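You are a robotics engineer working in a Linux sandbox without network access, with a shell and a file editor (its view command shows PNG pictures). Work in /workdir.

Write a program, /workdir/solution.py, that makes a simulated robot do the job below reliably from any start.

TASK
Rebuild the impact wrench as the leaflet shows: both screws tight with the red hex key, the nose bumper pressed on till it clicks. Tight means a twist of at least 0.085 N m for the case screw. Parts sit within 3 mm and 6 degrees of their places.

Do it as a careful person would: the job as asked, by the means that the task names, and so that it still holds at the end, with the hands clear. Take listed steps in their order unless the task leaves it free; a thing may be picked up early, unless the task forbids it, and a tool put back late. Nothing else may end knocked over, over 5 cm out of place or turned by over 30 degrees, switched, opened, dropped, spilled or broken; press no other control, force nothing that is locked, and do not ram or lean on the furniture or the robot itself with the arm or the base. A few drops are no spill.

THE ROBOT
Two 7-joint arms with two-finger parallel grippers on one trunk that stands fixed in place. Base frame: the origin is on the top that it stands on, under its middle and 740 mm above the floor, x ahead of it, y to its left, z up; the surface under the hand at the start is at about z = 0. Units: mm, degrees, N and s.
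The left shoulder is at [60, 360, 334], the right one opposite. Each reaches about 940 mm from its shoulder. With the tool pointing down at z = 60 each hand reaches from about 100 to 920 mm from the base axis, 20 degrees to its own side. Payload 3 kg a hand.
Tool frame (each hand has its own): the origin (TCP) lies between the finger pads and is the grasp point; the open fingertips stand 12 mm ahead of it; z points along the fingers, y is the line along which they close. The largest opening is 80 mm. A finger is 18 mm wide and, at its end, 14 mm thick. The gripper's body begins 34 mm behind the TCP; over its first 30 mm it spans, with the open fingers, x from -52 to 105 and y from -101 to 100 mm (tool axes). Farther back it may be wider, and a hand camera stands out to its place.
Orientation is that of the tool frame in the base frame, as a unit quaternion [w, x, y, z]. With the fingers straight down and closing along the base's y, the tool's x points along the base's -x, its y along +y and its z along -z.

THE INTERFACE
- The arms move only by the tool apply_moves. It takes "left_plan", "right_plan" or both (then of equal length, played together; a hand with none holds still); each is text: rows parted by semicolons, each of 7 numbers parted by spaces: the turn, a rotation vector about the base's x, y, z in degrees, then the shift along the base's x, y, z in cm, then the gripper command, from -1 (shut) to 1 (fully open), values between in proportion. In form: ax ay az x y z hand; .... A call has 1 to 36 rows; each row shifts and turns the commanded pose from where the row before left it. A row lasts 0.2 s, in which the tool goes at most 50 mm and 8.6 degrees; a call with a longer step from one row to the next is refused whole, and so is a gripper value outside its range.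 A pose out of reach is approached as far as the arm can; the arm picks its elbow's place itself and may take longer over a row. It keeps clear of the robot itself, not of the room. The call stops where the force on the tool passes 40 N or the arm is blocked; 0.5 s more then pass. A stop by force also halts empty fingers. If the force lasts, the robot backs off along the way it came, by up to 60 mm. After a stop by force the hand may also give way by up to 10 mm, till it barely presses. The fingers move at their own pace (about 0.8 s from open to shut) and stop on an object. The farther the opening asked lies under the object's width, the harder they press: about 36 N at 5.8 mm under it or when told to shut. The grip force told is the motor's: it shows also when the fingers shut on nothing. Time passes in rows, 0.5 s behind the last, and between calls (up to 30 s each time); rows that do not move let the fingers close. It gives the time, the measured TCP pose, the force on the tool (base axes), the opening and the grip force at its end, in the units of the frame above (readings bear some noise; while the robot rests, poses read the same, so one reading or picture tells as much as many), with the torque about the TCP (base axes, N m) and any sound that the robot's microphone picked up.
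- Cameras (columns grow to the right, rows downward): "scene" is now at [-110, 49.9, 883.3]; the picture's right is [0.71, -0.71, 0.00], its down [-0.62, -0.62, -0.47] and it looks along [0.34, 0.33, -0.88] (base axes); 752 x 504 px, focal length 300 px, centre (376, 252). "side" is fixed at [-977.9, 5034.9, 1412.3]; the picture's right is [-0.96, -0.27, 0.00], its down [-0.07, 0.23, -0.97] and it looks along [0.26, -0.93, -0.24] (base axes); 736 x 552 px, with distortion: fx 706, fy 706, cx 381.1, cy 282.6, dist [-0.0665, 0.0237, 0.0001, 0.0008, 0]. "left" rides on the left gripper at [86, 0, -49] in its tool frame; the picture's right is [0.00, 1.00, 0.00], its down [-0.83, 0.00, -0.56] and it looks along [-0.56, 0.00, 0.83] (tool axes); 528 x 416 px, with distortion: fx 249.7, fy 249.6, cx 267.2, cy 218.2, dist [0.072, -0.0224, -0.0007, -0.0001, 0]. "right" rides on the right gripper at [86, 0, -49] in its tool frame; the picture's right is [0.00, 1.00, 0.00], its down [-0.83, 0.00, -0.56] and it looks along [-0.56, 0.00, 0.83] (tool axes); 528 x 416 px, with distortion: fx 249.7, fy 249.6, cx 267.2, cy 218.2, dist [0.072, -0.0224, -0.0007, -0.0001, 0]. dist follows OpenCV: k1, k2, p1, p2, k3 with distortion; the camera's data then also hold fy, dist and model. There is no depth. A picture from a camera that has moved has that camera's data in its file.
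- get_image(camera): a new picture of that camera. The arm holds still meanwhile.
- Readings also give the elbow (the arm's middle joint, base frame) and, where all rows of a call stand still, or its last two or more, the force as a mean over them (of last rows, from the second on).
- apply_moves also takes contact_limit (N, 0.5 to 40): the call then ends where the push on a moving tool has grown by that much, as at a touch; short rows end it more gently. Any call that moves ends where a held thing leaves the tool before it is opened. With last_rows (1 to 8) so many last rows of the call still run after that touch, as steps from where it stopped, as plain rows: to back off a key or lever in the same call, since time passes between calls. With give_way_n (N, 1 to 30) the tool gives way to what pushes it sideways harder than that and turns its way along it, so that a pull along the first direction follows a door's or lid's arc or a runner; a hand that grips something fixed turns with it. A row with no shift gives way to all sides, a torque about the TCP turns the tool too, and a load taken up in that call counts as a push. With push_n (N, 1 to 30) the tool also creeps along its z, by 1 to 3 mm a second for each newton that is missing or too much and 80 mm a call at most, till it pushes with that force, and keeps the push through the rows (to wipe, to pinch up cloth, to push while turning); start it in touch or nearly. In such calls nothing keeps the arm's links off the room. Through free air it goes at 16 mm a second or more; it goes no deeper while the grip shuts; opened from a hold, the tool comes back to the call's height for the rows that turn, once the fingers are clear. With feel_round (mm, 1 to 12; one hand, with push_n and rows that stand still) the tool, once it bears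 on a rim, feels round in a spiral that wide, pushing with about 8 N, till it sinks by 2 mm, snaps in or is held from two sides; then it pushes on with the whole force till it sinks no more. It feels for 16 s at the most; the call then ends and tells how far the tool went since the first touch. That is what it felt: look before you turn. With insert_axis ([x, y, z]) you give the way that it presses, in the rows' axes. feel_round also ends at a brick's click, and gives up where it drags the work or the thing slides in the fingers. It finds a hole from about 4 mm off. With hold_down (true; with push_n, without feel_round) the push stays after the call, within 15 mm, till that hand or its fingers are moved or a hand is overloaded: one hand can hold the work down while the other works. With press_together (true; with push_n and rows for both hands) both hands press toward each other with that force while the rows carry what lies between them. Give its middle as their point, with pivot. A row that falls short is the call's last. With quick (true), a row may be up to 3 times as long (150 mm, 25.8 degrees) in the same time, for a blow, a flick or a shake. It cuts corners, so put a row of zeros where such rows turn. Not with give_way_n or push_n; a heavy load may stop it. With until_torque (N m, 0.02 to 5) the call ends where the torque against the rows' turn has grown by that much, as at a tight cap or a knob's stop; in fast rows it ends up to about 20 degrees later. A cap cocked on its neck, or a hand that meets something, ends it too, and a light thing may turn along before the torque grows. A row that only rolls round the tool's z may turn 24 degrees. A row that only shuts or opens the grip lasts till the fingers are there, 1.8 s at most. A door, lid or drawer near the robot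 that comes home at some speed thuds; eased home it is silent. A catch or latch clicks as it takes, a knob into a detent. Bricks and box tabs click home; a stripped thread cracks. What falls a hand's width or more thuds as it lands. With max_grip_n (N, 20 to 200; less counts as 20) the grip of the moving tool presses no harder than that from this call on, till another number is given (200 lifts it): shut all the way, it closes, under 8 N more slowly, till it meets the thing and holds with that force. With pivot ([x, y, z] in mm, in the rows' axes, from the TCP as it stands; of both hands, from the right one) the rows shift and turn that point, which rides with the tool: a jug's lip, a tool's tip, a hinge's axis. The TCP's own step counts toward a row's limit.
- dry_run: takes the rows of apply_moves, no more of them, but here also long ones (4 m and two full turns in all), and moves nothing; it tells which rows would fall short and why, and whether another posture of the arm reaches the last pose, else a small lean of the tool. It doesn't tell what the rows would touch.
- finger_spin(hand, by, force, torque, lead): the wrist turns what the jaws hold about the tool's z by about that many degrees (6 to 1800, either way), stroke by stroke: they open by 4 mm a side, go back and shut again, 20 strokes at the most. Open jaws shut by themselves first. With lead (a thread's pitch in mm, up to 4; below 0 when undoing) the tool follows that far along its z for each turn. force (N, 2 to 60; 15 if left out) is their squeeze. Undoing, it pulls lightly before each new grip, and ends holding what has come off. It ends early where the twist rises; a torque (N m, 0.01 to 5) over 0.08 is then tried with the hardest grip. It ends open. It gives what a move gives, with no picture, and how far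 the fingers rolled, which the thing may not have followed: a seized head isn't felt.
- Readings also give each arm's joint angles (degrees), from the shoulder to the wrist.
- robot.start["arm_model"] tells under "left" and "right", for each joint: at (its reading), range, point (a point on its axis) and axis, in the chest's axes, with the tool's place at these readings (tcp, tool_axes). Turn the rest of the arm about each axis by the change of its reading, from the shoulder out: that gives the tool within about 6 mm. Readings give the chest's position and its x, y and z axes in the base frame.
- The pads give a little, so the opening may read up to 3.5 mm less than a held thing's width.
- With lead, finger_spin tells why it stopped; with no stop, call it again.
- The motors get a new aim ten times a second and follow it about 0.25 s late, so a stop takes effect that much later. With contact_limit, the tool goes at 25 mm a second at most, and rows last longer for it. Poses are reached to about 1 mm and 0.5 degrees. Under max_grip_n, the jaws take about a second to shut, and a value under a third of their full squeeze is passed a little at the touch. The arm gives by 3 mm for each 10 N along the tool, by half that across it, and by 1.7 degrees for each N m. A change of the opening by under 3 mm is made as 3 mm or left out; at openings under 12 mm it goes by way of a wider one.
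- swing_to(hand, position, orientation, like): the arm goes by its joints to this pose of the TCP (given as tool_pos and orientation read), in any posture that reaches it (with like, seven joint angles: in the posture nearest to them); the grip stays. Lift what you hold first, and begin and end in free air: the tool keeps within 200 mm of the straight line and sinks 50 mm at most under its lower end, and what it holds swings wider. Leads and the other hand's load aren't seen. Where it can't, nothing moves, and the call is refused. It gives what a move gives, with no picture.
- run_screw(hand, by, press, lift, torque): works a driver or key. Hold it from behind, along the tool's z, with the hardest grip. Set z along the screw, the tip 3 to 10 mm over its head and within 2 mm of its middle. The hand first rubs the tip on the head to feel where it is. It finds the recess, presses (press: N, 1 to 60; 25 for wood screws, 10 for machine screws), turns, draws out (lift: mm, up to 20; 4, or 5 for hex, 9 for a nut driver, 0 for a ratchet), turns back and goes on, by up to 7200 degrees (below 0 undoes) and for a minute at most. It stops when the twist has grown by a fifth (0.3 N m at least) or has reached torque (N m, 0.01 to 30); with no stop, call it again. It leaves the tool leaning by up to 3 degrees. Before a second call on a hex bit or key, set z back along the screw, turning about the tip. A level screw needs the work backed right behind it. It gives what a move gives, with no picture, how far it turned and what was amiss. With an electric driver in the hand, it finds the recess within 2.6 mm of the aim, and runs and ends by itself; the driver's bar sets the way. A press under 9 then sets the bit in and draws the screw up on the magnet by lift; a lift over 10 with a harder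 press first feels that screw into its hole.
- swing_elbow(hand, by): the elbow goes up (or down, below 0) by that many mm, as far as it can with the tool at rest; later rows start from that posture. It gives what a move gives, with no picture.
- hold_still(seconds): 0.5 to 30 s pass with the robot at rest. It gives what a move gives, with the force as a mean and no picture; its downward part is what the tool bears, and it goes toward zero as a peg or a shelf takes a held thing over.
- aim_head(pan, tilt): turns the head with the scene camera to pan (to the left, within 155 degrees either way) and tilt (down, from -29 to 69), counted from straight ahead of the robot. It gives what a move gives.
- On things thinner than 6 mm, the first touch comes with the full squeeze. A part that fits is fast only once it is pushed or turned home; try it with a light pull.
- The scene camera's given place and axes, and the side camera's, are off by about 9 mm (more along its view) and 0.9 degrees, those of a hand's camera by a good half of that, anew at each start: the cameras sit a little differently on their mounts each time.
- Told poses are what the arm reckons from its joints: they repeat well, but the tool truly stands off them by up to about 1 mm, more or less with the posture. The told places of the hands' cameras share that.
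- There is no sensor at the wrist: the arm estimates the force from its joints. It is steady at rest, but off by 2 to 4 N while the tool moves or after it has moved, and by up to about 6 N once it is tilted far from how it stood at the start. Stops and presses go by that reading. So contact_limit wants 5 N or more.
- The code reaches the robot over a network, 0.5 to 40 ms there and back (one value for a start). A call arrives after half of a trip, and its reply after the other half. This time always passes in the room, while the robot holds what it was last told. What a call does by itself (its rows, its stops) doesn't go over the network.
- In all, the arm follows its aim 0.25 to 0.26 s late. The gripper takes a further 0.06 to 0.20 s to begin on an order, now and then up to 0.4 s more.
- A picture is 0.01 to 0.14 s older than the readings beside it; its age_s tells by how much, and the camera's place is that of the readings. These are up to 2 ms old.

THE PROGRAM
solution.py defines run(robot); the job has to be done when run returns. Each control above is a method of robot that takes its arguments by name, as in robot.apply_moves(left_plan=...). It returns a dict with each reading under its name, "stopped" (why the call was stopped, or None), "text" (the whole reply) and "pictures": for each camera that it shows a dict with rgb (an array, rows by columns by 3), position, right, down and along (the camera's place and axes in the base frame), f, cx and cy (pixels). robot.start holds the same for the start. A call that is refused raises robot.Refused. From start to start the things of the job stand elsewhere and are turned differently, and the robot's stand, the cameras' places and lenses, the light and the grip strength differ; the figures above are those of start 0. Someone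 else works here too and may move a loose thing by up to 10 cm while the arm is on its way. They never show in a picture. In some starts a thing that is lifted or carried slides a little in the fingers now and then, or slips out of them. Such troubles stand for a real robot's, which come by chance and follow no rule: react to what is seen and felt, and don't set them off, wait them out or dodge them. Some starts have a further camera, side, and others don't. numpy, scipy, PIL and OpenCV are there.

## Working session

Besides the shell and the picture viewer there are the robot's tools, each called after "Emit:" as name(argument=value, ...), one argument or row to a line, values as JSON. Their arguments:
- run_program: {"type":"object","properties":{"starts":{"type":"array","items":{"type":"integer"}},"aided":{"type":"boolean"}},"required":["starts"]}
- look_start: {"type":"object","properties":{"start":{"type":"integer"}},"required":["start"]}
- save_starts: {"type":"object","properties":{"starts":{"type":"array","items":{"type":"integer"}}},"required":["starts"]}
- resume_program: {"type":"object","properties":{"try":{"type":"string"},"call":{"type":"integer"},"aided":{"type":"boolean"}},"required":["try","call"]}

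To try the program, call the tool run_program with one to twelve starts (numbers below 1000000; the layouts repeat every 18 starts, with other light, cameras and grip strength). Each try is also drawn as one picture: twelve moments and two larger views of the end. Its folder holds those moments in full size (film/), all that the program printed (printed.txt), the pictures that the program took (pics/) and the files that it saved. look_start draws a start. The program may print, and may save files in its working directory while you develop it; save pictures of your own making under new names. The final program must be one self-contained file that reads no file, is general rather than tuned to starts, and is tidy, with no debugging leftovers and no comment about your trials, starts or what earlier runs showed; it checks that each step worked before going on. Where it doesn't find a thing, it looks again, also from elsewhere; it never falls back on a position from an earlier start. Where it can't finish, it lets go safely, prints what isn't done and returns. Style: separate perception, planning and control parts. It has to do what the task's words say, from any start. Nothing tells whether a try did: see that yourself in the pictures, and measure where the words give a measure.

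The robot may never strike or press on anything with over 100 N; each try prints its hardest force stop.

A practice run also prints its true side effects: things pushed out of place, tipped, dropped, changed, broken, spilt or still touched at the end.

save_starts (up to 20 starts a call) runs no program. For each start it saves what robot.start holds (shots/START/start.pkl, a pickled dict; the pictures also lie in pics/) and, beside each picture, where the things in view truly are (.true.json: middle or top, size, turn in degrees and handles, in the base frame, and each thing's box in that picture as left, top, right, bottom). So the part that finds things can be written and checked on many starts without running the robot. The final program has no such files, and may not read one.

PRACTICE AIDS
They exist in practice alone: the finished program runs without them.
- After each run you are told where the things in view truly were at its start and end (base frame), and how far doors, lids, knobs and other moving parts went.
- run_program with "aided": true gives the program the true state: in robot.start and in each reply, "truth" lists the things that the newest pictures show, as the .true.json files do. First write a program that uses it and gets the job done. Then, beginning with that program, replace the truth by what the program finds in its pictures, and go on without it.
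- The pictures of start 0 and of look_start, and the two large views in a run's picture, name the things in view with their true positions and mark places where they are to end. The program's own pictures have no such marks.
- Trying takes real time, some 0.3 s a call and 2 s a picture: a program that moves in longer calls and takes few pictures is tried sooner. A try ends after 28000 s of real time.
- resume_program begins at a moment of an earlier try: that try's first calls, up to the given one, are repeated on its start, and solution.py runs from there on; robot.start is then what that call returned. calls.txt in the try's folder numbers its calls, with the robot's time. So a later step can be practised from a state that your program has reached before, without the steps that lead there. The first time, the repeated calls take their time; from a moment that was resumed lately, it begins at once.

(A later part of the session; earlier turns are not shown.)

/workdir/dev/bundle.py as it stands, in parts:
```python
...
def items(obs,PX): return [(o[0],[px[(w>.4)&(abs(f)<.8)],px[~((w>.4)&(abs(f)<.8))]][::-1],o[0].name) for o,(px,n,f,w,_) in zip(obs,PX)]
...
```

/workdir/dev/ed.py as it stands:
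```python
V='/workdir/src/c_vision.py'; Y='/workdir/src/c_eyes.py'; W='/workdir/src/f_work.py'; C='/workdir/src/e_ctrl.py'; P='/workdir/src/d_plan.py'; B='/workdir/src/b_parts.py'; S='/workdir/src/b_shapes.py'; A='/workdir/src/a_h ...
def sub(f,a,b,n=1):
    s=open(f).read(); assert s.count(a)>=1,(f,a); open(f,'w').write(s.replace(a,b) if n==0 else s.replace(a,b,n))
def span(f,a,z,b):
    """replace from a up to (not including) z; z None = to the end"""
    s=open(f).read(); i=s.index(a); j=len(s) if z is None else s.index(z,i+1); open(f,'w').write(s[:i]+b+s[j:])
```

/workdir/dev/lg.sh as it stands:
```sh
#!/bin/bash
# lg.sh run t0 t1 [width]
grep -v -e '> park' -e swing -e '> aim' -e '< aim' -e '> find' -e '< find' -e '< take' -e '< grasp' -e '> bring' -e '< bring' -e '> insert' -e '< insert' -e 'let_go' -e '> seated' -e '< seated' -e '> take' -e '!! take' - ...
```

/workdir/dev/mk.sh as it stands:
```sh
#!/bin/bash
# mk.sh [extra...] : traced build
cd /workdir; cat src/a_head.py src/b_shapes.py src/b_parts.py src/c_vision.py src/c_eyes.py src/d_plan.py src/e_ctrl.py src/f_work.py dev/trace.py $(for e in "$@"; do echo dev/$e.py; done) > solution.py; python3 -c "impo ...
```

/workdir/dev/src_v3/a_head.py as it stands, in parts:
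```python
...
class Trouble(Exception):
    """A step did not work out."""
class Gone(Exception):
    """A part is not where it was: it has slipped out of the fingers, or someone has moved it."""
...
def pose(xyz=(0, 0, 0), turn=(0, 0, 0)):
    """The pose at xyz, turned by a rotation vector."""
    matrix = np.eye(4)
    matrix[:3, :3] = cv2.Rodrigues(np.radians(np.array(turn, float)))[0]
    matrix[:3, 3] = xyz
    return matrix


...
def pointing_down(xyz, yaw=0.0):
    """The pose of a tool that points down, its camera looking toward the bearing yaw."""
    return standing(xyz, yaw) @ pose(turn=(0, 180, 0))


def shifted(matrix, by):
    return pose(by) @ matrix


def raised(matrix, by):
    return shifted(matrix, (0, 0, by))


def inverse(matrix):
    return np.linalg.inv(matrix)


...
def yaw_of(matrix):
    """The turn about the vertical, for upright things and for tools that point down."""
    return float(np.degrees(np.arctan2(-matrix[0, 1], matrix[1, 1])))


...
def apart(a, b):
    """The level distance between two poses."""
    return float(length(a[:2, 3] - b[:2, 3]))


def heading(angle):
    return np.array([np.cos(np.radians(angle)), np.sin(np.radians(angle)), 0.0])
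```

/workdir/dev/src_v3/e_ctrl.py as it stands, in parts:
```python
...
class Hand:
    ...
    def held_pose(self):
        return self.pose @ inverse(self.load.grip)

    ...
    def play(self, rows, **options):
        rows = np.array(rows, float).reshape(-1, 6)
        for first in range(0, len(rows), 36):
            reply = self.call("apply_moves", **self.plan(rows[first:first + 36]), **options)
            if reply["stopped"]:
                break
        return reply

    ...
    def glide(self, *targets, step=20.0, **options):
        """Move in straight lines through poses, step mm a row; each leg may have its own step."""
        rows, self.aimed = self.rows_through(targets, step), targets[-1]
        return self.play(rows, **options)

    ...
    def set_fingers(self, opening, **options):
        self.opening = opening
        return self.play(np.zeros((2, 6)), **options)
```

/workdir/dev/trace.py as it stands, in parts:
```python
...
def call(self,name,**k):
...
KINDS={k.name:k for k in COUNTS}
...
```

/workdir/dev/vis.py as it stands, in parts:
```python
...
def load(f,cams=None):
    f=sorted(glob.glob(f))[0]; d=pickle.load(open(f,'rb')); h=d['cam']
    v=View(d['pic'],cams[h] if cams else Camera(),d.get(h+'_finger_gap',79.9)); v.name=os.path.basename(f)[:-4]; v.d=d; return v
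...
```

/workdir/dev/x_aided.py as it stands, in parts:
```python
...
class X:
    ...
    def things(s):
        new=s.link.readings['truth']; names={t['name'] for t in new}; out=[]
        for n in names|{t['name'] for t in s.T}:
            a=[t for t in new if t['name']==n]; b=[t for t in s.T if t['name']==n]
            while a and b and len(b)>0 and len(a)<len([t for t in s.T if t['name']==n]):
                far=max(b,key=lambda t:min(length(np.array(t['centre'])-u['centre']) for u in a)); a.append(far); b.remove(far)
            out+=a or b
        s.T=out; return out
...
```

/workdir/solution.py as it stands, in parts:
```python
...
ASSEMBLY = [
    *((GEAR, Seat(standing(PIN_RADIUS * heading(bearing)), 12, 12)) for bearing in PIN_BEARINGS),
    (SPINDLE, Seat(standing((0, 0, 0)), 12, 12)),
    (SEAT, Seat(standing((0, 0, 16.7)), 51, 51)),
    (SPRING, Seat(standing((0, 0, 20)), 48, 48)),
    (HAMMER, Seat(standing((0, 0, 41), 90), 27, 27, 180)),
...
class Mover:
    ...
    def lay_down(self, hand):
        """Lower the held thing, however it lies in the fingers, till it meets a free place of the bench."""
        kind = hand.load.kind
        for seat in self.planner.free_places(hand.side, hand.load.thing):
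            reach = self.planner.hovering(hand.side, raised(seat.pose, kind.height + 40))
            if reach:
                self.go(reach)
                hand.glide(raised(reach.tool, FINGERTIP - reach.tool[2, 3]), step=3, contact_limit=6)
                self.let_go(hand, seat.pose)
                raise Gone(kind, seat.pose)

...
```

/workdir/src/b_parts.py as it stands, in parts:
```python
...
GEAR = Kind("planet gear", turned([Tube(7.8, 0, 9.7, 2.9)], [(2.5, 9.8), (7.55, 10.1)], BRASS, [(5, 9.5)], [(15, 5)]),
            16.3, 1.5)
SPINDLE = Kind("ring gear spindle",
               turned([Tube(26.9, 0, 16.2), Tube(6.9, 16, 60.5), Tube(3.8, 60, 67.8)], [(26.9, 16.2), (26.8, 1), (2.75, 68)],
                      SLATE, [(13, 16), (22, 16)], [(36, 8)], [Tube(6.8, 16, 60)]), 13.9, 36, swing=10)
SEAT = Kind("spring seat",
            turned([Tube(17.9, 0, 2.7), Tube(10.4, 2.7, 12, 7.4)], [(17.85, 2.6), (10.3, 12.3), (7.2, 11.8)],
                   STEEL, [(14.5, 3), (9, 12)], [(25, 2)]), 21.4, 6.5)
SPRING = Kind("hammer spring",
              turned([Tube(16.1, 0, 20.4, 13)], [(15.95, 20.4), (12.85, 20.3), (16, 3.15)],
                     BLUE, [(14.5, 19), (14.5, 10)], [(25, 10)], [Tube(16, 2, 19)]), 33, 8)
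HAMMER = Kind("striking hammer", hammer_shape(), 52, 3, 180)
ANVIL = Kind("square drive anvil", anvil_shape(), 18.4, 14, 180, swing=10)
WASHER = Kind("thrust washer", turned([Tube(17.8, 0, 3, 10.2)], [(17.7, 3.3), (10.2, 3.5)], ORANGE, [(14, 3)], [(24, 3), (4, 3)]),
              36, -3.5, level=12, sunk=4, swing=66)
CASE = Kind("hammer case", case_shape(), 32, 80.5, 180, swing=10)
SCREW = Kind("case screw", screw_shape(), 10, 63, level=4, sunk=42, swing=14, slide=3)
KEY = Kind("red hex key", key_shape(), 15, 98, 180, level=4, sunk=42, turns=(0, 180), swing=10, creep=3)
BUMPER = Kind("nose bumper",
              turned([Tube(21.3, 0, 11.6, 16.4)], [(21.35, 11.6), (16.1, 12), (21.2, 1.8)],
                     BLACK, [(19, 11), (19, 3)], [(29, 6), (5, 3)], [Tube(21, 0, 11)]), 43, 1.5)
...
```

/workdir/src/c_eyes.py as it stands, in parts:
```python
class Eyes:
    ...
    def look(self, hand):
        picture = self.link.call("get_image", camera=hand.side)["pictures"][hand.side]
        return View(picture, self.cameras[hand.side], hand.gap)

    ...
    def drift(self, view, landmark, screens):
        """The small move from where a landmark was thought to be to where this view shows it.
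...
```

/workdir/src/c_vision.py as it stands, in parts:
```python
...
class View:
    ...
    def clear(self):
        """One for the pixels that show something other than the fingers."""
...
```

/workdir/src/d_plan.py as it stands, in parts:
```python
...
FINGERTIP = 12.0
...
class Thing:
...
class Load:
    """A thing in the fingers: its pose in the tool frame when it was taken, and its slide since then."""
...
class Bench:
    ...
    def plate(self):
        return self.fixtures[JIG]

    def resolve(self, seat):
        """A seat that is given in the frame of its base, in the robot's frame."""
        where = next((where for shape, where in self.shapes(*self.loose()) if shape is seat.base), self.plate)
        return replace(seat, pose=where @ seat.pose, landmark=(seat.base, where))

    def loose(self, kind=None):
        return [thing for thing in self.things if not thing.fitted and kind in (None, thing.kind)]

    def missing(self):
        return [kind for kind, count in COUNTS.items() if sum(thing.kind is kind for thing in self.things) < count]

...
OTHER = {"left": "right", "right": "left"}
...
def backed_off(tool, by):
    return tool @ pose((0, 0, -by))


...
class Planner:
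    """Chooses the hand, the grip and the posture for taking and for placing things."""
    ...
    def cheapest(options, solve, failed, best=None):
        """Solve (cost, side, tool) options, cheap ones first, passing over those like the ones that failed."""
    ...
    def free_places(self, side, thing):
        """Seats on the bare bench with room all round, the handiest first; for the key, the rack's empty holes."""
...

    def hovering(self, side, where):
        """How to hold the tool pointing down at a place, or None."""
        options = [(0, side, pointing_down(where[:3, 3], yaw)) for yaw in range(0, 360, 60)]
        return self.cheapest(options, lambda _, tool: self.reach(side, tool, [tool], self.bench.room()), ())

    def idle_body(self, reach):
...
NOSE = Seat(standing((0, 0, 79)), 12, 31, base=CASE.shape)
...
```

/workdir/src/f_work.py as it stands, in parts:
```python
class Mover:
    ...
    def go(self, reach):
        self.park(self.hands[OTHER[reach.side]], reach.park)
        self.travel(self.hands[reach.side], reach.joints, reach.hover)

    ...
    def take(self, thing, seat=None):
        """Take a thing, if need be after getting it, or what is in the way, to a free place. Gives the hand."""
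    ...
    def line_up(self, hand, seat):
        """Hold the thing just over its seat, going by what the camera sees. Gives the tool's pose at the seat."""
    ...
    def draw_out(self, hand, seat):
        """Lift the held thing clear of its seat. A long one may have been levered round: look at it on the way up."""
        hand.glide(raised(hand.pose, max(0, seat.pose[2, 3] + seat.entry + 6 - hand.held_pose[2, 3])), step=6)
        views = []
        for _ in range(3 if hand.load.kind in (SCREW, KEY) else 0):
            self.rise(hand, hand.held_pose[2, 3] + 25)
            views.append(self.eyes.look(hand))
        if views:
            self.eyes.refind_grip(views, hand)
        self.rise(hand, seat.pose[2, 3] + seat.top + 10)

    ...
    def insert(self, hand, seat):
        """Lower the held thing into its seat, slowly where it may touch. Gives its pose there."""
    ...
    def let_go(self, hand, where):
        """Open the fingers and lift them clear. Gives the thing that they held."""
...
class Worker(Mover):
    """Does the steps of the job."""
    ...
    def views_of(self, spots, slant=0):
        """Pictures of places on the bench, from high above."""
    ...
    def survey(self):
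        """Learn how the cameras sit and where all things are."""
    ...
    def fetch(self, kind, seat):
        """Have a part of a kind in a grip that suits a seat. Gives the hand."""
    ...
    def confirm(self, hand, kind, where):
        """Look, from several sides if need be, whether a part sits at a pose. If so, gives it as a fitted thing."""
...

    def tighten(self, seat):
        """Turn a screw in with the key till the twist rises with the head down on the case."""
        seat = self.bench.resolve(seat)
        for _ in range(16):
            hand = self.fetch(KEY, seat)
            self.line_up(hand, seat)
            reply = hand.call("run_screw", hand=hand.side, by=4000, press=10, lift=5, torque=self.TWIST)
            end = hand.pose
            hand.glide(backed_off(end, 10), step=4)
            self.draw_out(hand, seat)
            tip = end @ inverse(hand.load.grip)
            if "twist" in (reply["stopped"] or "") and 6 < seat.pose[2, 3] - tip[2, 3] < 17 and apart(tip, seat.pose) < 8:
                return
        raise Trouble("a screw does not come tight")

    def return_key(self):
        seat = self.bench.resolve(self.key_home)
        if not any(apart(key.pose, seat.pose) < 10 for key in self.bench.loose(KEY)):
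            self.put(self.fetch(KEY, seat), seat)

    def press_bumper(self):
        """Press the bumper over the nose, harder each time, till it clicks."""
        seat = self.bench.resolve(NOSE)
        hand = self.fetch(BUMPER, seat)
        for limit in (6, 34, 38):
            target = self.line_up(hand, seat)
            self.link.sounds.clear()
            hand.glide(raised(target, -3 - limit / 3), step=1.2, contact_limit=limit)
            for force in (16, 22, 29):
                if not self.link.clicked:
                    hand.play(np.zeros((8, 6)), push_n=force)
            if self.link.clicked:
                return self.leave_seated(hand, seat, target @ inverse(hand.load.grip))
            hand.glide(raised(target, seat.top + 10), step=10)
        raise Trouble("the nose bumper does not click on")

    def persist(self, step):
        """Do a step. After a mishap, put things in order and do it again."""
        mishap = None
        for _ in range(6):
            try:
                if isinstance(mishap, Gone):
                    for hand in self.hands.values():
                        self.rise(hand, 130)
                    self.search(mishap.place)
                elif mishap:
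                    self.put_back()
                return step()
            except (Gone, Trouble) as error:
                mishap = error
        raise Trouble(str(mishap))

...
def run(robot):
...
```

```bash
cd /workdir && cp -r src dev/src_v4 && cat > dev/res.py <<'E'
# res.py pkl first_step [last_step]: writes dev/x_res.py, a run() that starts from the logged state
import sys,glob,pickle,base64
d=pickle.load(open(glob.glob('/workdir/runs/'+sys.argv[1]+'*.pkl')[0],'rb'))
s=base64.b64encode(pickle.dumps({k:d[k] for k in('things','held','fixtures','cams')})).decode()
open('/workdir/dev/x_res.py','w').write('''
import base64
_D=pickle.loads(base64.b64decode(%r))
def _restore(w):
    for s,(o,wood) in _D['cams'].items(): w.eyes.cameras[s].offset=o; w.eyes.cameras[s].wood=wood
    w.bench.fixtures={globals()[n]:p for n,p in _D['fixtures'].items()}
    w.bench.things=[Thing(KINDS[n],p,f) for n,p,f in _D['things']]
    for s,(n,g,p) in _D['held'].items(): w.hands[s].load=Load(Thing(KINDS[n],p),inverse(g)); w.hands[s].opening=0
    STATE['y0']=round(w.bench.plate[1,3]/50)*50
_steps=Worker.steps
Worker.steps=lambda w:(_restore(w),_steps(w)[%s:%s])[1]
'''%(s,sys.argv[2],sys.argv[3] if len(sys.argv)>3 else ''))
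E
cat > /tmp/e.py <<'E'
exec(open('/workdir/dev/ed.py').read())
span(W,'    def tighten(self, seat):','    def return_key','''    def tighten(self, seat):
        """Turn a screw in with the key till the twist rises. A key that jams beside the head feels alike, so do it twice."""
        seat, stops = self.bench.resolve(seat), 0
        for _ in range(20):
            hand = self.fetch(KEY, seat)
            self.line_up(hand, seat)
            reply = hand.call("run_screw", hand=hand.side, by=4000, press=10, lift=5, torque=self.TWIST)
            end = hand.pose
            hand.glide(backed_off(end, 10), step=4)
            self.draw_out(hand, seat)
            tip = end @ inverse(hand.load.grip)
            if reply["turned"] > 100:
                stops = 0
            if "twist" in (reply["stopped"] or "") and 6 < seat.pose[2, 3] - tip[2, 3] < 17 and apart(tip, seat.pose) < 8:
                stops += 1
            if stops == 2:
                return
        raise Trouble("a screw does not come tight")

''')
span(W,'    def press_bumper(self):','    def persist','''    def press_bumper(self):
        """Put the bumper over the nose, and press on its rim with the fingertips, harder each time, till it clicks."""
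        seat = self.bench.resolve(NOSE)
        if BUMPER not in self.bench.missing():
            hand = self.fetch(BUMPER, seat)
            self.link.sounds.clear()
            self.let_go(hand, self.insert(hand, seat))
        reach = min(filter(None, (self.planner.hovering(side, raised(seat.pose, 60), 45) for side in OTHER)),
                    key=lambda reach: reach.cost)
        hand = self.hands[reach.side]
        self.go(reach)
        hand.set_fingers(BUMPER.width - 8)
        above = self.eyes.drift(self.eyes.look(hand), seat.landmark, [(BUMPER.shape, seat.pose)]) @ reach.tool
        rim = raised(above, BUMPER.height + FINGERTIP - 60)
        hand.glide(raised(rim, 14), raised(rim, -3), step=(10, 1.2), contact_limit=6)
        for force in (16, 22, 29):
            if not self.link.clicked:
                hand.play(np.zeros((8, 6)), push_n=force)
        if not self.link.clicked:
            hand.glide(raised(rim, -14), step=0.5, contact_limit=36)
        hand.glide(above, step=10)
        if not (self.link.clicked and self.confirm(hand, BUMPER, seat.pose)):
            raise Trouble("the nose bumper does not click on")

''')
sub(P,'''    def hovering(self, side, where):
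        """How to hold the tool pointing down at a place, or None."""
        options = [(0, side, pointing_down(where[:3, 3], yaw)) for yaw in range(0, 360, 60)]
        return self.cheapest(options, lambda _, tool: self.reach(side, tool, [tool], self.bench.room()), ())
''','''    def hovering(self, side, where, sink=0):
        """How to hold the tool pointing down at a place from which it can sink that far, or None."""
        room, options = self.bench.room(), [(0, side, pointing_down(where[:3, 3], yaw)) for yaw in range(0, 360, 60)]
        return self.cheapest(options, lambda _, tool: self.reach(side, tool, [tool], room, [raised(tool, -sink)]), ())
''')
sub(W,'''        hand.glide(raised(hand.pose, max(0, seat.pose[2, 3] + seat.entry + 6 - hand.held_pose[2, 3])), step=6)
''','''        if hand.glide(raised(hand.pose, max(0, seat.pose[2, 3] + seat.entry + 6 - hand.held_pose[2, 3])), step=6)["stopped"]:
            raise Gone(self.let_go(hand, hand.held_pose).kind, seat.pose)
''')
sub(W,'''"""Lift the held thing clear of its seat. A long one may have been levered round: look at it on the way up."""''','''"""Lift the held thing clear of its seat, unless it sticks. A long one may have been levered round: look at it."""''')
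E
python3 /tmp/e.py; grep -m2 -B1 -A3 "run_screw" runs/033_start61/calls.txt | head; python3 - <<'E'
import pickle,glob
d=pickle.load(open(sorted(glob.glob('/workdir/runs/033_start61/04*draw_out*'))[0],'rb')); print([k for k in d]); print(d.get('turned'))
E
```

```text
378 547.9 s apply_moves
379 610.8 s run_screw
380 612.0 s apply_moves
381 612.7 s apply_moves
382 612.8 s dry_run
--
396 623.6 s apply_moves
397 686.2 s run_screw
398 687.4 s apply_moves
399 688.1 s apply_moves
['stopped', 'text', 'time', 'left_tool_pos', 'left_orientation', 'left_contact_force', 'left_wrist_torque', 'left_finger_gap', 'left_finger_force', 'left_joint angles', 'left_elbow', 'right_tool_pos', 'right_orientation', 'right_contact_force', 'right_wrist_torque', 'right_finger_gap', 'right_finger_force', 'right_joint angles', 'right_elbow', 'chest position', 'chest axes', 'head pan, tilt', 'truth', 'arm_model', 'taken', 'left_mean force', 'right_mean force', "left joints allow a turn about the tool's z of", 'every row is in reach', 'stopped in row 15 (left hand)', "right joints allow a turn about the tool's z of", 'stopped in row 15 (right hand)', 'stopped in row 30 (right hand)', 'stopped in row 19 (right hand)', 'stopped in row 13 (right hand)', 'stopped in row 24 (right hand)', 'stopped in row 18 (right hand)', 'stopped in row 31 (left hand)', 'stopped in row 32 (left hand)', 'turned', 'pic', 'cam', 'things', 'held', 'fixtures', 'cams']
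0.0
```

```bash
cd /workdir && cat > /tmp/e.py <<'E'
exec(open('/workdir/dev/ed.py').read())
sub(W,'reply["turned"] > 100','reply.get("turned", 0) > 100')
sub(W,'''        reach = min(filter(None, (self.planner.hovering(side, raised(seat.pose, 60), 45) for side in OTHER)),
                    key=lambda reach: reach.cost)
''','''        reach = self.planner.hovering(list(OTHER), raised(seat.pose, 60), 45)
        if reach is None:
            raise Trouble("the nose is out of reach")
''')
sub(P,'''    def hovering(self, side, where, sink=0):
        """How to hold the tool pointing down at a place from which it can sink that far, or None."""
        room, options = self.bench.room(), [(0, side, pointing_down(where[:3, 3], yaw)) for yaw in range(0, 360, 60)]
        return self.cheapest(options, lambda _, tool: self.reach(side, tool, [tool], room, [raised(tool, -sink)]), ())
''','''    def hovering(self, sides, where, sink=0):
        """How to hold one of these hands pointing down at a place from which it can sink that far, or None."""
        room = self.bench.room()
        options = [(0, side, pointing_down(where[:3, 3], yaw)) for side in sides for yaw in range(0, 360, 60)]
        return self.cheapest(options, lambda side, tool: self.reach(side, tool, [tool], room, [raised(tool, -sink)]), ())
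''')
sub(W,'self.planner.hovering(hand.side,','self.planner.hovering([hand.side],',0)
E
python3 /tmp/e.py; python3 dev/res.py 033_start59/0721 16 && bash dev/mk.sh x_res; python3 - <<'E'
exec(open('/workdir/solution.py').read().split('# ---- development')[0]); print(len(ASSEMBLY))
E
sed -n '720,722p' runs/033_start59/calls.txt
```

```text
12
720 1414.9 s apply_moves
721 1414.9 s get_image
722 1421.4 s swing_to
```

Emit:
resume_program(
  try="033_start59",
  call=721,
  aided=true,
)

```text
start 59: the program ran to its end; ended at 1485 s after 52 calls; force stops 0; side effects: none; picture: runs/034_start59/film.png
truly, at the start (base frame, mm): planet gear middle [347.0, -264.0, 5.0], turned -118.0 degrees; planet gear middle [230.0, 17.0, 5.0], turned -164.0 degrees; planet gear middle [322.0, 64.0, 5.0], turned -132.0 degrees; ring gear spindle middle [387.0, 24.0, 34.0], turned 171.0 degrees; spring seat middle [164.0, -22.0, 6.0], turned -73.0 degrees; hammer spring middle [171.0, 251.0, 11.0], turned 80.0 degrees; striking hammer middle [179.0, 139.0, 13.0], turned -146.0 degrees; square drive anvil middle [411.0, 96.0, 25.0], turned 143.0 degrees; thrust washer middle [290.0, -225.0, 14.0], turned -90.0 degrees; hammer case middle [419.0, -265.0, 46.0], turned 82.0 degrees; nose bumper middle [100.0, -226.0, 6.0], turned 10.0 degrees; red hex key middle [225.0, -410.0, 62.0], turned 0.0 degrees; leaflet middle [657.0, -159.0, 133.0], turned -96.0 degrees
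truly, at the end (base frame, mm): planet gear middle [278.0, -112.0, 75.0], turned -38.0 degrees; planet gear middle [298.0, -100.0, 75.0], turned -133.0 degrees; ring gear spindle middle [285.0, -100.0, 104.0], turned 142.0 degrees; spring seat middle [285.0, -100.0, 92.0], turned 33.0 degrees; hammer spring middle [285.0, -100.0, 100.0], turned 82.0 degrees; striking hammer middle [286.0, -100.0, 125.0], turned -90.0 degrees; square drive anvil middle [285.0, -100.0, 155.0], turned 91.0 degrees; thrust washer middle [285.0, -101.0, 140.0], turned -44.0 degrees; hammer case middle [285.0, -101.0, 116.0], turned 90.0 degrees; case screw middle [285.0, -59.0, 100.0], turned -60.0 degrees; case screw middle [285.0, -141.0, 100.0], turned 107.0 degrees; nose bumper middle [285.0, -101.0, 154.0], turned 59.0 degrees; red hex key middle [224.0, -410.0, 62.0], turned 1.0 degrees
```

```bash
cd /workdir && bash dev/lg.sh 034_start59 1440 1500 170
```

```text
1442 M nose bumper m0.68 [0.2 0.6 0 0 0 0 ] err[-0.2 -0.8 -0.2] yaw0 tilt0
1448 #19 l <111.5 -195.6 129.9 y-110.1 t14> F [0.3 -1.2 0.7] gap 59.1 
1448 M nose bumper m0.67 [0.2 0.2 0 0 0 0 ] err[0 -0.6 -0.2] yaw0 tilt0
1449 #21 l <104.6 -212.3 53.9 y-110.1 t13.9> F [-3 0.6 0.7] gap 59.1 
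1449 M nose bumper m0.67 [-0.4 -0.6 0 0 0 0 ] err[-0.4 -1.1 -0.2] yaw0 tilt0
1451 #24 l <101 -222.4 17.6 y-110.1 t14> F [-0.8 -1.7 1.6] gap 59.1 {cl: 8} 
1452 #25 l <101.7 -221.4 14.9 y-110.1 t14> F [-0.4 -1.1 -0.2] gap 59.1 
1453 #26 l <101.9 -221.9 14.7 y-109.6 t14> F [-0.3 -0.8 0.3] gap 41.7 
1454 #27 l <101.4 -222 19.1 y-109.6 t14> F [-2.1 -0.8 -1 ] gap 41.7 
1456 #29 l <102 -222 134.6 y-109.6 t14> F [-0.8 -1.4 -1.4] gap 41.7 
1458 grip m0.42 [0.4 -0.1 0.1 0.1 -0.2 0 ] err[-0.3 -0.2 -0.4] yaw0 tilt0
1458 M hammer case m0.67 [-0.1 -1.1 0.3 0 0 -0.8] err[-0.3 -0.3 -0.2] yaw-1 tilt0
1460 #34 l <282 -96.5 181.4 y-60.5 t13.6> F [-0.2 -0.7 0 ] gap 41.7 
1460 grip m0.40 [0.4 -0.1 0 0 0 0 ] err[0.3 -0.2 0.1] yaw0 tilt0
1460 M hammer case m0.63 [-0.1 -1 0.7 0 0 -0.7] err[-0.3 -0.2 0.2] yaw-1 tilt0
1461 #36 l <281.7 -97.4 179.1 y-60.5 t13.6> F [-1 0.3 1.6] gap 41.7 
1461 MISS bumper l 2.15 tool -1.40 -1.59 grip -0.54 -0.69 tilt 0
1465 #37 l <282.5 -96.7 164.1 y-60.6 t14.1> F [-1.5 -0.9 0.9] gap 41.7 {cl: 6} T
1466 #38 l <282.5 -96.6 164 y-60.6 t14.1> F [-1.7 -0.8 0.5] gap 50.7 
1467 #39 l <281.9 -96.6 178.8 y-60.6 t14.1> F [-0.9 -0.4 -0.6] gap 50.7 
1468 #41 l <281.4 -96.3 216.6 y-60.6 t14> F [-1.5 0.7 -0.7] gap 50.7 
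1472 #44 l <284.5 -100.4 209.3 y0.1 t0.1> F [-0.1 -3.1 0.1] gap 34.7 
1472 M hammer case m0.57 [0 -0.9 0.2 0 0 -0.8] err[-0.3 -0.1 -0.3] yaw-1 tilt0
1476 #46 l <285.3 -101.1 174.3 y-0.9 t0.4> F [-0.9 -1.1 0.8] gap 34.7 {cl: 6} T
1479 #47 l <285.4 -101.4 173.9 y-0.9 t0.4> F [-4.2 4.7 16.5] gap 34.7 {push: 16} 
1481 #48 l <285.1 -101.2 173.1 y-0.9 t0.1> F [-4.2 6.5 22.1] gap 35 {push: 22} heard: snap
1482 #49 l <285 -101 199.8 y-0.9 t0.3> F [-1.8 -1.7 -2.3] gap 34.7 
1482 M nose bumper m0.76 [-0.5 -0.7 -0.2 0.1 1.2 0 ] err[-0.6 0.1 0.6] yaw0 tilt0
1484 #52 l <285 -100.6 342.4 y-0.9 t0.3> F [-2.3 -1.3 -1.3] gap 34.7 
```

```bash
cd /workdir && cat dev/slips.py; python3 dev/slips.py 000 | cut -c1-200; grep -h "left the tool" runs/*/log.txt | head -3 | cut -c1-400; bash dev/lg.sh 033_start57 80 95 200;
```

```text
import glob,re,sys,pickle,os
n=0
for r in sorted(glob.glob('/workdir/runs/*')):
    if os.path.basename(r)[:3]<sys.argv[1] or not os.path.exists(r+'/log.txt'): continue
    L=open(r+'/log.txt').read().split('\n'); n+=1
    for i,l in enumerate(L):
        if 'left the tool' in l or (re.search(r'gap (0|1)\.\d ',l) and any('Gone' in x for x in L[i+1:i+4])):
            g=[x for x in L[i+1:i+6] if 'Gone' in x]
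            if not g: continue
            kind=re.search(r"Gone\('the (.*?) does",g[0])[1]; c=int(re.search(r'#(\d+)',l)[1]); out=None
            for f in sorted(glob.glob(r+'/0*.pkl')):
                if int(os.path.basename(f)[:4])>c:
                    T=[(t['centre'],t['tilt']) for t in pickle.load(open(f,'rb')).get('truth',[]) if t['name']==kind]
                    if T: out=T; break
            m=re.search(r'#\d+ (\w+) \w <(\S+) (\S+) (\S+)',l)
            print(os.path.basename(r)[:3],r[-2:],kind.split()[-1],m[1],m[2],m[3],m[4],'->',out)
print(n)
026 36 hammer apply 267.9 277.0 134.8 -> [([261.0, 255.0, 13.0], 0)]
028 46 hammer swing 328.4 -122.1 207.3 -> [([383.0, -345.0, 13.0], 180)]
028 49 gear swing 241.1 62.3 184.5 -> [([237.0, 67.0, 5.0], 0), ([299.0, -100.0, 75.0], 0), ([278.0, -88.0, 75.0], 0)]
029 44 case apply 406.2 -295.0 178.2 -> [([389.0, -292.0, 46.0], 0)]
029 44 key apply 224.7 -211.1 160.9 -> [([223.0, -210.0, 62.0], 2)]
029 46 anvil apply 300.5 139.7 91.8 -> [([302.0, 139.0, 25.0], 0)]
030 46 anvil apply 302.3 137.0 111.3 -> [([301.0, 138.0, 25.0], 0)]
030 46 anvil apply 300.4 138.2 146.0 -> [([302.0, 137.0, 25.0], 0)]
031 55 spindle apply 253.1 34.2 152.8 -> [([248.0, 12.0, 34.0], 0)]
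031 55 anvil swing 390.4 56.1 178.9 -> [([400.0, 72.0, 25.0], 0)]
033 57 hammer swing 107.5 74.9 194.9 -> [([105.0, 71.0, 13.0], 0)]
033 59 bumper swing 300.7 54.7 200.4 -> [([415.0, 87.0, 6.0], 180)]
57
 285.3        #248 apply l <296.5 -228.2 38.3 y150.0 t20.2> F [-0.4  1.1  0.5] gap 0.0   stopped in row 2 (left hand): the held thing left the tool
stopped in row 2 (left hand): the held thing left the tool; the commanded pose is now the measured one
 321.2        #246 swing r <307.4 297.8 195.8 y109.8 t0.7> F [0.6 0.2 1.2] gap 0.0  dq26 heard: thud | stopped (right hand): the held thing left the tool
82 #41 l <178.7 -95.6 131.7 y-14.9 t0> F [0.1 1.4 0.3] gap 32.2 
82 M planet gear m0.81 [-1.9 -0.5 0 0 0 0 ] err[-1.3 0.8 -0.2] yaw0 tilt0
84 #43 l <176.4 -96 53.3 y-14.9 t0> F [1.3 1.6 0.2] gap 32.2 
84 M planet gear m0.14 [-4.8 3.2 0 0 0 0 ] err[-19.1 -53 -0.2] yaw0 tilt0
84 STOCK + gear<189.5 -40.6 0 y0 t0> err[-1.5 -0.6 -0.2] yaw0 tilt0
86 #46 l <176.4 -95.7 132 y-14.9 t0.1> F [-0.1 0.7 -0.3] gap 32.2 
87 #48 l <176.3 -95.7 142 y-14.9 t0> F [0.7 0.6 -1 ] gap 32.2 
87 > search <176.7 -96.2 0 y0 t0>
87 > fit planet gear seat<13.5 0 0 y0 t0>
87 > grasp gear<189.5 -40.6 0 y0 t0> Reach(left <189.5 -40.6 13.5 y30 t0> hover119 c53 q[98 2 -26 153 2 26 101.])
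92 #50 l <189.4 -40.4 132.2 y30.1 t0.1> F [0.4 0.7 0.7] gap 32.2 
92 M planet gear m0.20 [4.8 6.3 0 0 0 0 ] err[-3.7 -19.3 -0.2] yaw0 tilt0
92 STOCK + gear<196.7 -15.6 0 y0 t0> err[-1.3 -0.6 -0.1] yaw0 tilt0
94 #53 l <189.4 -40.4 141.8 y30.1 t0.1> F [1 1.1 -0.5] gap 32.2 
94 > search <189.5 -40.6 0 y0 t0>
94 > fit planet gear seat<13.5 0 0 y0 t0>
94 > grasp gear<196.7 -15.6 0 y0 t0> Reach(left <196.7 -15.6 13.5 y-30 t0> hover118 c74 q[91 -2 -22 156 -1 25 41.])
```

```bash
cd /workdir && cat > dev/x_drop.py <<'E'
def run(robot):
    w=Worker(robot); w.survey(); rng=np.random.default_rng(int(abs(w.bench.loose(HAMMER)[0].pose[1,3])))
    def drop(thing,tip):
        hand=w.take(thing); k=thing.kind
        w.bench.things.append(Thing(GEAR,pose((900,0,0))))
        for seat in Planner.free_places(w.planner,hand.side,Thing(GEAR,thing.pose)):
            reach=w.planner.hovering([hand.side],raised(seat.pose,k.floor+12+(120 if not tip else 130)))
            if reach: break
        w.bench.things.pop()
        w.go(reach); d=heading(rng.uniform(0,360))
        if tip: hand.glide(hand.pose@pose(turn=(0,tip,0)))
        hand.glide(shifted(hand.pose,-70*d))
        hand.load=None
        rows='; '.join('0 0 0 %.2f %.2f 0 %.2f'%(3*d[0],3*d[1],np.clip((k.width+6)/40-1,-1,1)) for _ in range(5))
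        w.link.call('apply_moves',**{hand.side+'_plan':rows}); hand.opening=k.width+6
        hand.glide(pointing_down(hand.pose[:3,3]+(0,0,60),yaw_of(hand.pose)))
        STATE['tag']='drop'; w.views_of([(hand.side,*seat.pose[:2,3])])
        T=[t for t in w.link.readings['truth'] if t['name']==k.name]
        print(k.name,seat.pose[:2,3],[(t['centre'],t['tilt'],t['yaw']) for t in T])
        for t in T:
            if t['centre'][2]<60 and not(k is SCREW and t['tilt']<10): w.bench.things.append(Thing(CASE,pose((*t['centre'][:2],-50))))
    for k,tip in ((KEY,0),(SCREW,0),(SCREW,0),(SPINDLE,0),(ANVIL,0),(SEAT,0),(HAMMER,0),(SPRING,0),(WASHER,0),(GEAR,0),(CASE,0)):
        try: drop([t for t in w.bench.loose(k) if t.pose[2,3]>-10][0],tip)
        except (Trouble,Gone,IndexError) as e: print(k.name,'failed',e)
    STATE['tag']='all'; w.views_of(w.SPOTS); STATE['tag']='slant'; w.views_of(w.SPOTS,20)
E
bash dev/mk.sh x_drop
```

```text
(no output)
```

Emit:
run_program(
  starts=[56,58],
  aided=true,
)

```text
start 56: the program crashed; ended at 179 s after 110 calls; force stops 0; side effects: wrench spindle is still touched; picture: runs/035_start56/film.png
truly, at the start (base frame, mm): planet gear middle [488.0, 207.0, 5.0], turned 170.0 degrees; planet gear middle [204.0, -68.0, 5.0], turned -76.0 degrees; planet gear middle [524.0, 251.0, 5.0], turned -5.0 degrees; ring gear spindle middle [336.0, 144.0, 34.0], turned -145.0 degrees; spring seat middle [157.0, 127.0, 6.0], turned 157.0 degrees; hammer spring middle [102.0, 217.0, 11.0], turned -16.0 degrees; striking hammer middle [296.0, 279.0, 13.0], turned 177.0 degrees; square drive anvil middle [506.0, 84.0, 25.0], turned 147.0 degrees; thrust washer middle [290.0, -125.0, 14.0], turned -90.0 degrees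; hammer case middle [379.0, -139.0, 46.0], turned -172.0 degrees; nose bumper middle [349.0, -284.0, 6.0], turned -13.0 degrees; leaflet middle [648.0, -86.0, 133.0], turned -91.0 degrees; red hex key middle [225.0, -310.0, 62.0], turned 0.0 degrees
truly, at the end (base frame, mm): planet gear middle [204.0, -68.0, 5.0], turned -76.0 degrees; ring gear spindle middle [336.0, 144.0, 154.0], turned -145.0 degrees; spring seat middle [157.0, 127.0, 6.0], turned 157.0 degrees; hammer spring middle [102.0, 217.0, 11.0], turned -16.0 degrees; striking hammer middle [296.0, 279.0, 13.0], turned 177.0 degrees; square drive anvil middle [506.0, 84.0, 25.0], turned 147.0 degrees; thrust washer middle [290.0, -125.0, 14.0], turned -90.0 degrees; hammer case middle [379.0, -139.0, 46.0], turned -172.0 degrees; case screw middle [272.0, 519.0, 4.0], turned -170.0 degrees; nose bumper middle [349.0, -284.0, 6.0], turned -13.0 degrees; red hex key middle [334.0, 391.0, 23.0], turned 180.0 degrees; leaflet middle [648.0, -86.0, 133.0], turned -91.0 degrees
red hex key [410. 390.] [([334.0, 391.0, 23.0], 69, 180.0)]
case screw [500. 450.] [([225.0, -185.0, 40.0], 0, -90.0), ([483.0, 441.0, 4.0], 88, -21.0)]
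case screw [260. 540.] [([272.0, 519.0, 4.0], 88, -170.0), ([483.0, 441.0, 4.0], 88, -21.0)]
Traceback (most recent call last):
  File "solution.py", line 2206, in run
    try: drop([t for t in w.bench.loose(k) if t.pose[2,3]>-10][0],tip)
         ~~~~^^^^^^^^^^^^^^^^^^^^^^^^^^^^^^^^^^^^^^^^^^^^^^^^^^^^^^^^^
  File "solution.py", line 2193, in drop
    w.go(reach); d=heading(rng.uniform(0,360))
    ~~~~^^^^^^^
  File "solution.py", line 1676, in go
    self.park(self.hands[OTHER[reach.side]], reach.park)
                               ^^^^^^^^^^
AttributeError: 'NoneType' object has no attribute 'side'

start 58: the program ran to its end; ended at 469 s after 312 calls; force stops 0; side effects: none; picture: runs/035_start58/film.png
truly, at the start (base frame, mm): planet gear middle [342.0, -67.0, 5.0], turned -78.0 degrees; planet gear middle [267.0, 423.0, 5.0], turned 43.0 degrees; planet gear middle [375.0, 253.0, 5.0], turned -38.0 degrees; ring gear spindle middle [180.0, 171.0, 34.0], turned 32.0 degrees; spring seat middle [395.0, 355.0, 6.0], turned 111.0 degrees; hammer spring middle [207.0, 336.0, 11.0], turned 138.0 degrees; striking hammer middle [295.0, 260.0, 13.0], turned -59.0 degrees; square drive anvil middle [457.0, 284.0, 25.0], turned 90.0 degrees; thrust washer middle [290.0, -25.0, 14.0], turned -90.0 degrees; hammer case middle [404.0, -173.0, 46.0], turned -146.0 degrees; case screw middle [225.0, -85.0, 40.0], turned -90.0 degrees; nose bumper middle [416.0, -25.0, 6.0], turned -149.0 degrees; leaflet middle [609.0, 131.0, 133.0], turned -89.0 degrees; red hex key middle [225.0, -210.0, 62.0], turned 0.0 degrees
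truly, at the end (base frame, mm): 
red hex key [380. 510.] [([506.0, 559.0, 8.0], 90, -177.0)]
case screw [320. 540.] [([225.0, -85.0, 40.0], 0, -90.0), ([351.0, 525.0, 4.0], 88, 7.0)]
case screw [ 350. -330.] [([384.0, -352.0, 4.0], 88, -6.0), ([351.0, 525.0, 4.0], 88, 7.0)]
ring gear spindle [ 500. -450.] [([381.0, -509.0, 17.0], 115, -67.0)]
square drive anvil [ 500. -270.] [([548.0, -260.0, 25.0], 0, 91.0)]
spring seat [410. 390.] [([344.0, 348.0, 6.0], 0, 80.0)]
striking hammer [ 500. -420.] [([559.0, -413.0, 13.0], 0, -124.0)]
hammer spring [260. 270.] []
thrust washer [260. 270.] []
t368 #244 Gone the planet gear does not stay where it is meant to be
planet gear failed the planet gear does not stay where it is meant to be
hammer case [ 410. -180.] []
```

```bash
cd /workdir; ls runs/035_start58/*.pkl | grep -E "drop|all|slant" | xargs -n1 basename | tr '\n' ' '; ls runs/035_start56/*.pkl | grep -E "drop|all|slant" | xargs -n1 basename | tr '\n' ' '; cat dev/vis.py; cat dev/mont.py | head -20
```

```text
0058_drop.pkl 0078_drop.pkl 0097_drop.pkl 0125_drop.pkl 0146_drop.pkl 0167_drop.pkl 0192_drop.pkl 0215_drop.pkl 0234_drop.pkl 0262_drop.pkl 0267_all.pkl 0269_all.pkl 0271_all.pkl 0273_all.pkl 0281_all.pkl 0283_all.pkl 0285_all.pkl 0287_all.pkl 0293_slant.pkl 0295_slant.pkl 0297_slant.pkl 0299_slant.pkl 0306_slant.pkl 0308_slant.pkl 0310_slant.pkl 0312_slant.pkl 0059_drop.pkl 0079_drop.pkl 0099_drop.pkl import pickle,glob,json,time,os,sys
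def load(f,cams=None):
    f=sorted(glob.glob(f))[0]; d=pickle.load(open(f,'rb')); h=d['cam']
    v=View(d['pic'],cams[h] if cams else Camera(),d.get(h+'_finger_gap',79.9)); v.name=os.path.basename(f)[:-4]; v.d=d; return v
def overlay(items,out='/workdir/m.png',sc=4,cols=3,pad=12,cell=None):
    """items: (view, [pixel arrays], label)"""
    ims=[]
    for v,pxs,label in items:
        P=np.concatenate(pxs) if len(pxs) and sum(map(len,pxs)) else np.array([[0,0],v.size-1.])
        lo=np.clip(P.min(0)-pad,0,v.size-20).astype(int); hi=np.clip(P.max(0)+pad,lo+20,v.size).astype(int)
        k=sc if cell is None else cell/max(hi-lo)
        im=v.rgb[lo[1]:hi[1],lo[0]:hi[0],::-1]; im=(255*(im/255)**0.75).astype(np.uint8)
        im=cv2.resize(im,None,fx=k,fy=k,interpolation=cv2.INTER_CUBIC)
        for j,px in enumerate(pxs):
            for p in (px-lo+0.5)*k-0.5: cv2.circle(im,tuple(int(c) for c in np.round(p*8)),8,[(0,0,255),(0,255,0),(255,255,0),(255,0,255)][j%4],-1,cv2.LINE_AA,3)
        if v.size[0]==528: im=np.ascontiguousarray(im[::-1,::-1])
        cv2.putText(im,label,(3,14),0,.45,(0,255,255)); ims.append(im)
    H=max(i.shape[0] for i in ims);W=max(i.shape[1] for i in ims); cols=min(cols,len(ims))
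    M=np.zeros((H*((len(ims)+cols-1)//cols),W*cols,3),np.uint8)
    for k,i in enumerate(ims): M[(k//cols)*H:(k//cols)*H+i.shape[0],(k%cols)*W:(k%cols)*W+i.shape[1]]=i
    cv2.imwrite(out,M)
def drawn(v,shape,where,screens=()):
    pts,px,n=Sighting(v,shape,lambda x:inverse(v.camera)@where,v.screens[:1]+list(screens)).edges([]); o,w=nearest_edges(v,px,n,1.5); g=(w>.4)&(abs(o)<.8); return [px[~g],px[g]]
np.set_printoptions(precision=2,suppress=True,linewidth=170)
RUNS=sorted(glob.glob('/workdir/runs/021_*'))+['/workdir/runs/022_start28']+sorted(glob.glob('/workdir/runs/024_*'))
import sys,pickle,numpy as np,cv2
# mont.py out scale cols files...
out,sc,cols=sys.argv[1],float(sys.argv[2]),int(sys.argv[3])
ims=[]
for f in sys.argv[4:]:
    if f.endswith('pkl'): im=pickle.load(open(f,'rb'))['pic']['rgb'][...,::-1]
    else: im=cv2.imread(f)
    if im.shape[1]==528: im=im[::-1,::-1]
    im=cv2.resize(np.ascontiguousarray(im),None,fx=sc,fy=sc,interpolation=cv2.INTER_CUBIC)
    cv2.putText(im,f.split('/')[-1],(4,16),0,0.5,(0,255,255),1)
    ims.append(im)
H=max(i.shape[0] for i in ims);W=max(i.shape[1] for i in ims)
M=np.zeros((H*((len(ims)+cols-1)//cols),W*cols,3),np.uint8)
for k,i in enumerate(ims): M[(k//cols)*H:(k//cols)*H+i.shape[0],(k%cols)*W:(k%cols)*W+i.shape[1]]=i
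cv2.imwrite(out,M)
```

```bash
cd /workdir && R=runs/035_start58; python3 dev/mont.py m.png 0.9 3 $R/0058*.pkl $R/0097*.pkl $R/0125*.pkl $R/0215*.pkl $R/0262*.pkl runs/035_start56/0059*.pkl; python3 - <<'E'
import pickle,glob
for f in sorted(glob.glob('/workdir/runs/035_start58/0[23]*_[as]l*.pkl')):
    d=pickle.load(open(f,'rb')); print(f[-14:],[(t['name'].split()[-1],t['centre'],t['tilt']) for t in d['truth'] if t['name'].split()[-1] in('spring','washer','case')])
E
```

```text
8/0267_all.pkl []
8/0269_all.pkl []
8/0271_all.pkl []
8/0273_all.pkl []
8/0281_all.pkl []
8/0283_all.pkl []
8/0285_all.pkl []
8/0287_all.pkl []
0293_slant.pkl []
0295_slant.pkl []
0297_slant.pkl []
0299_slant.pkl []
0306_slant.pkl []
0308_slant.pkl []
0310_slant.pkl []
0312_slant.pkl []
```

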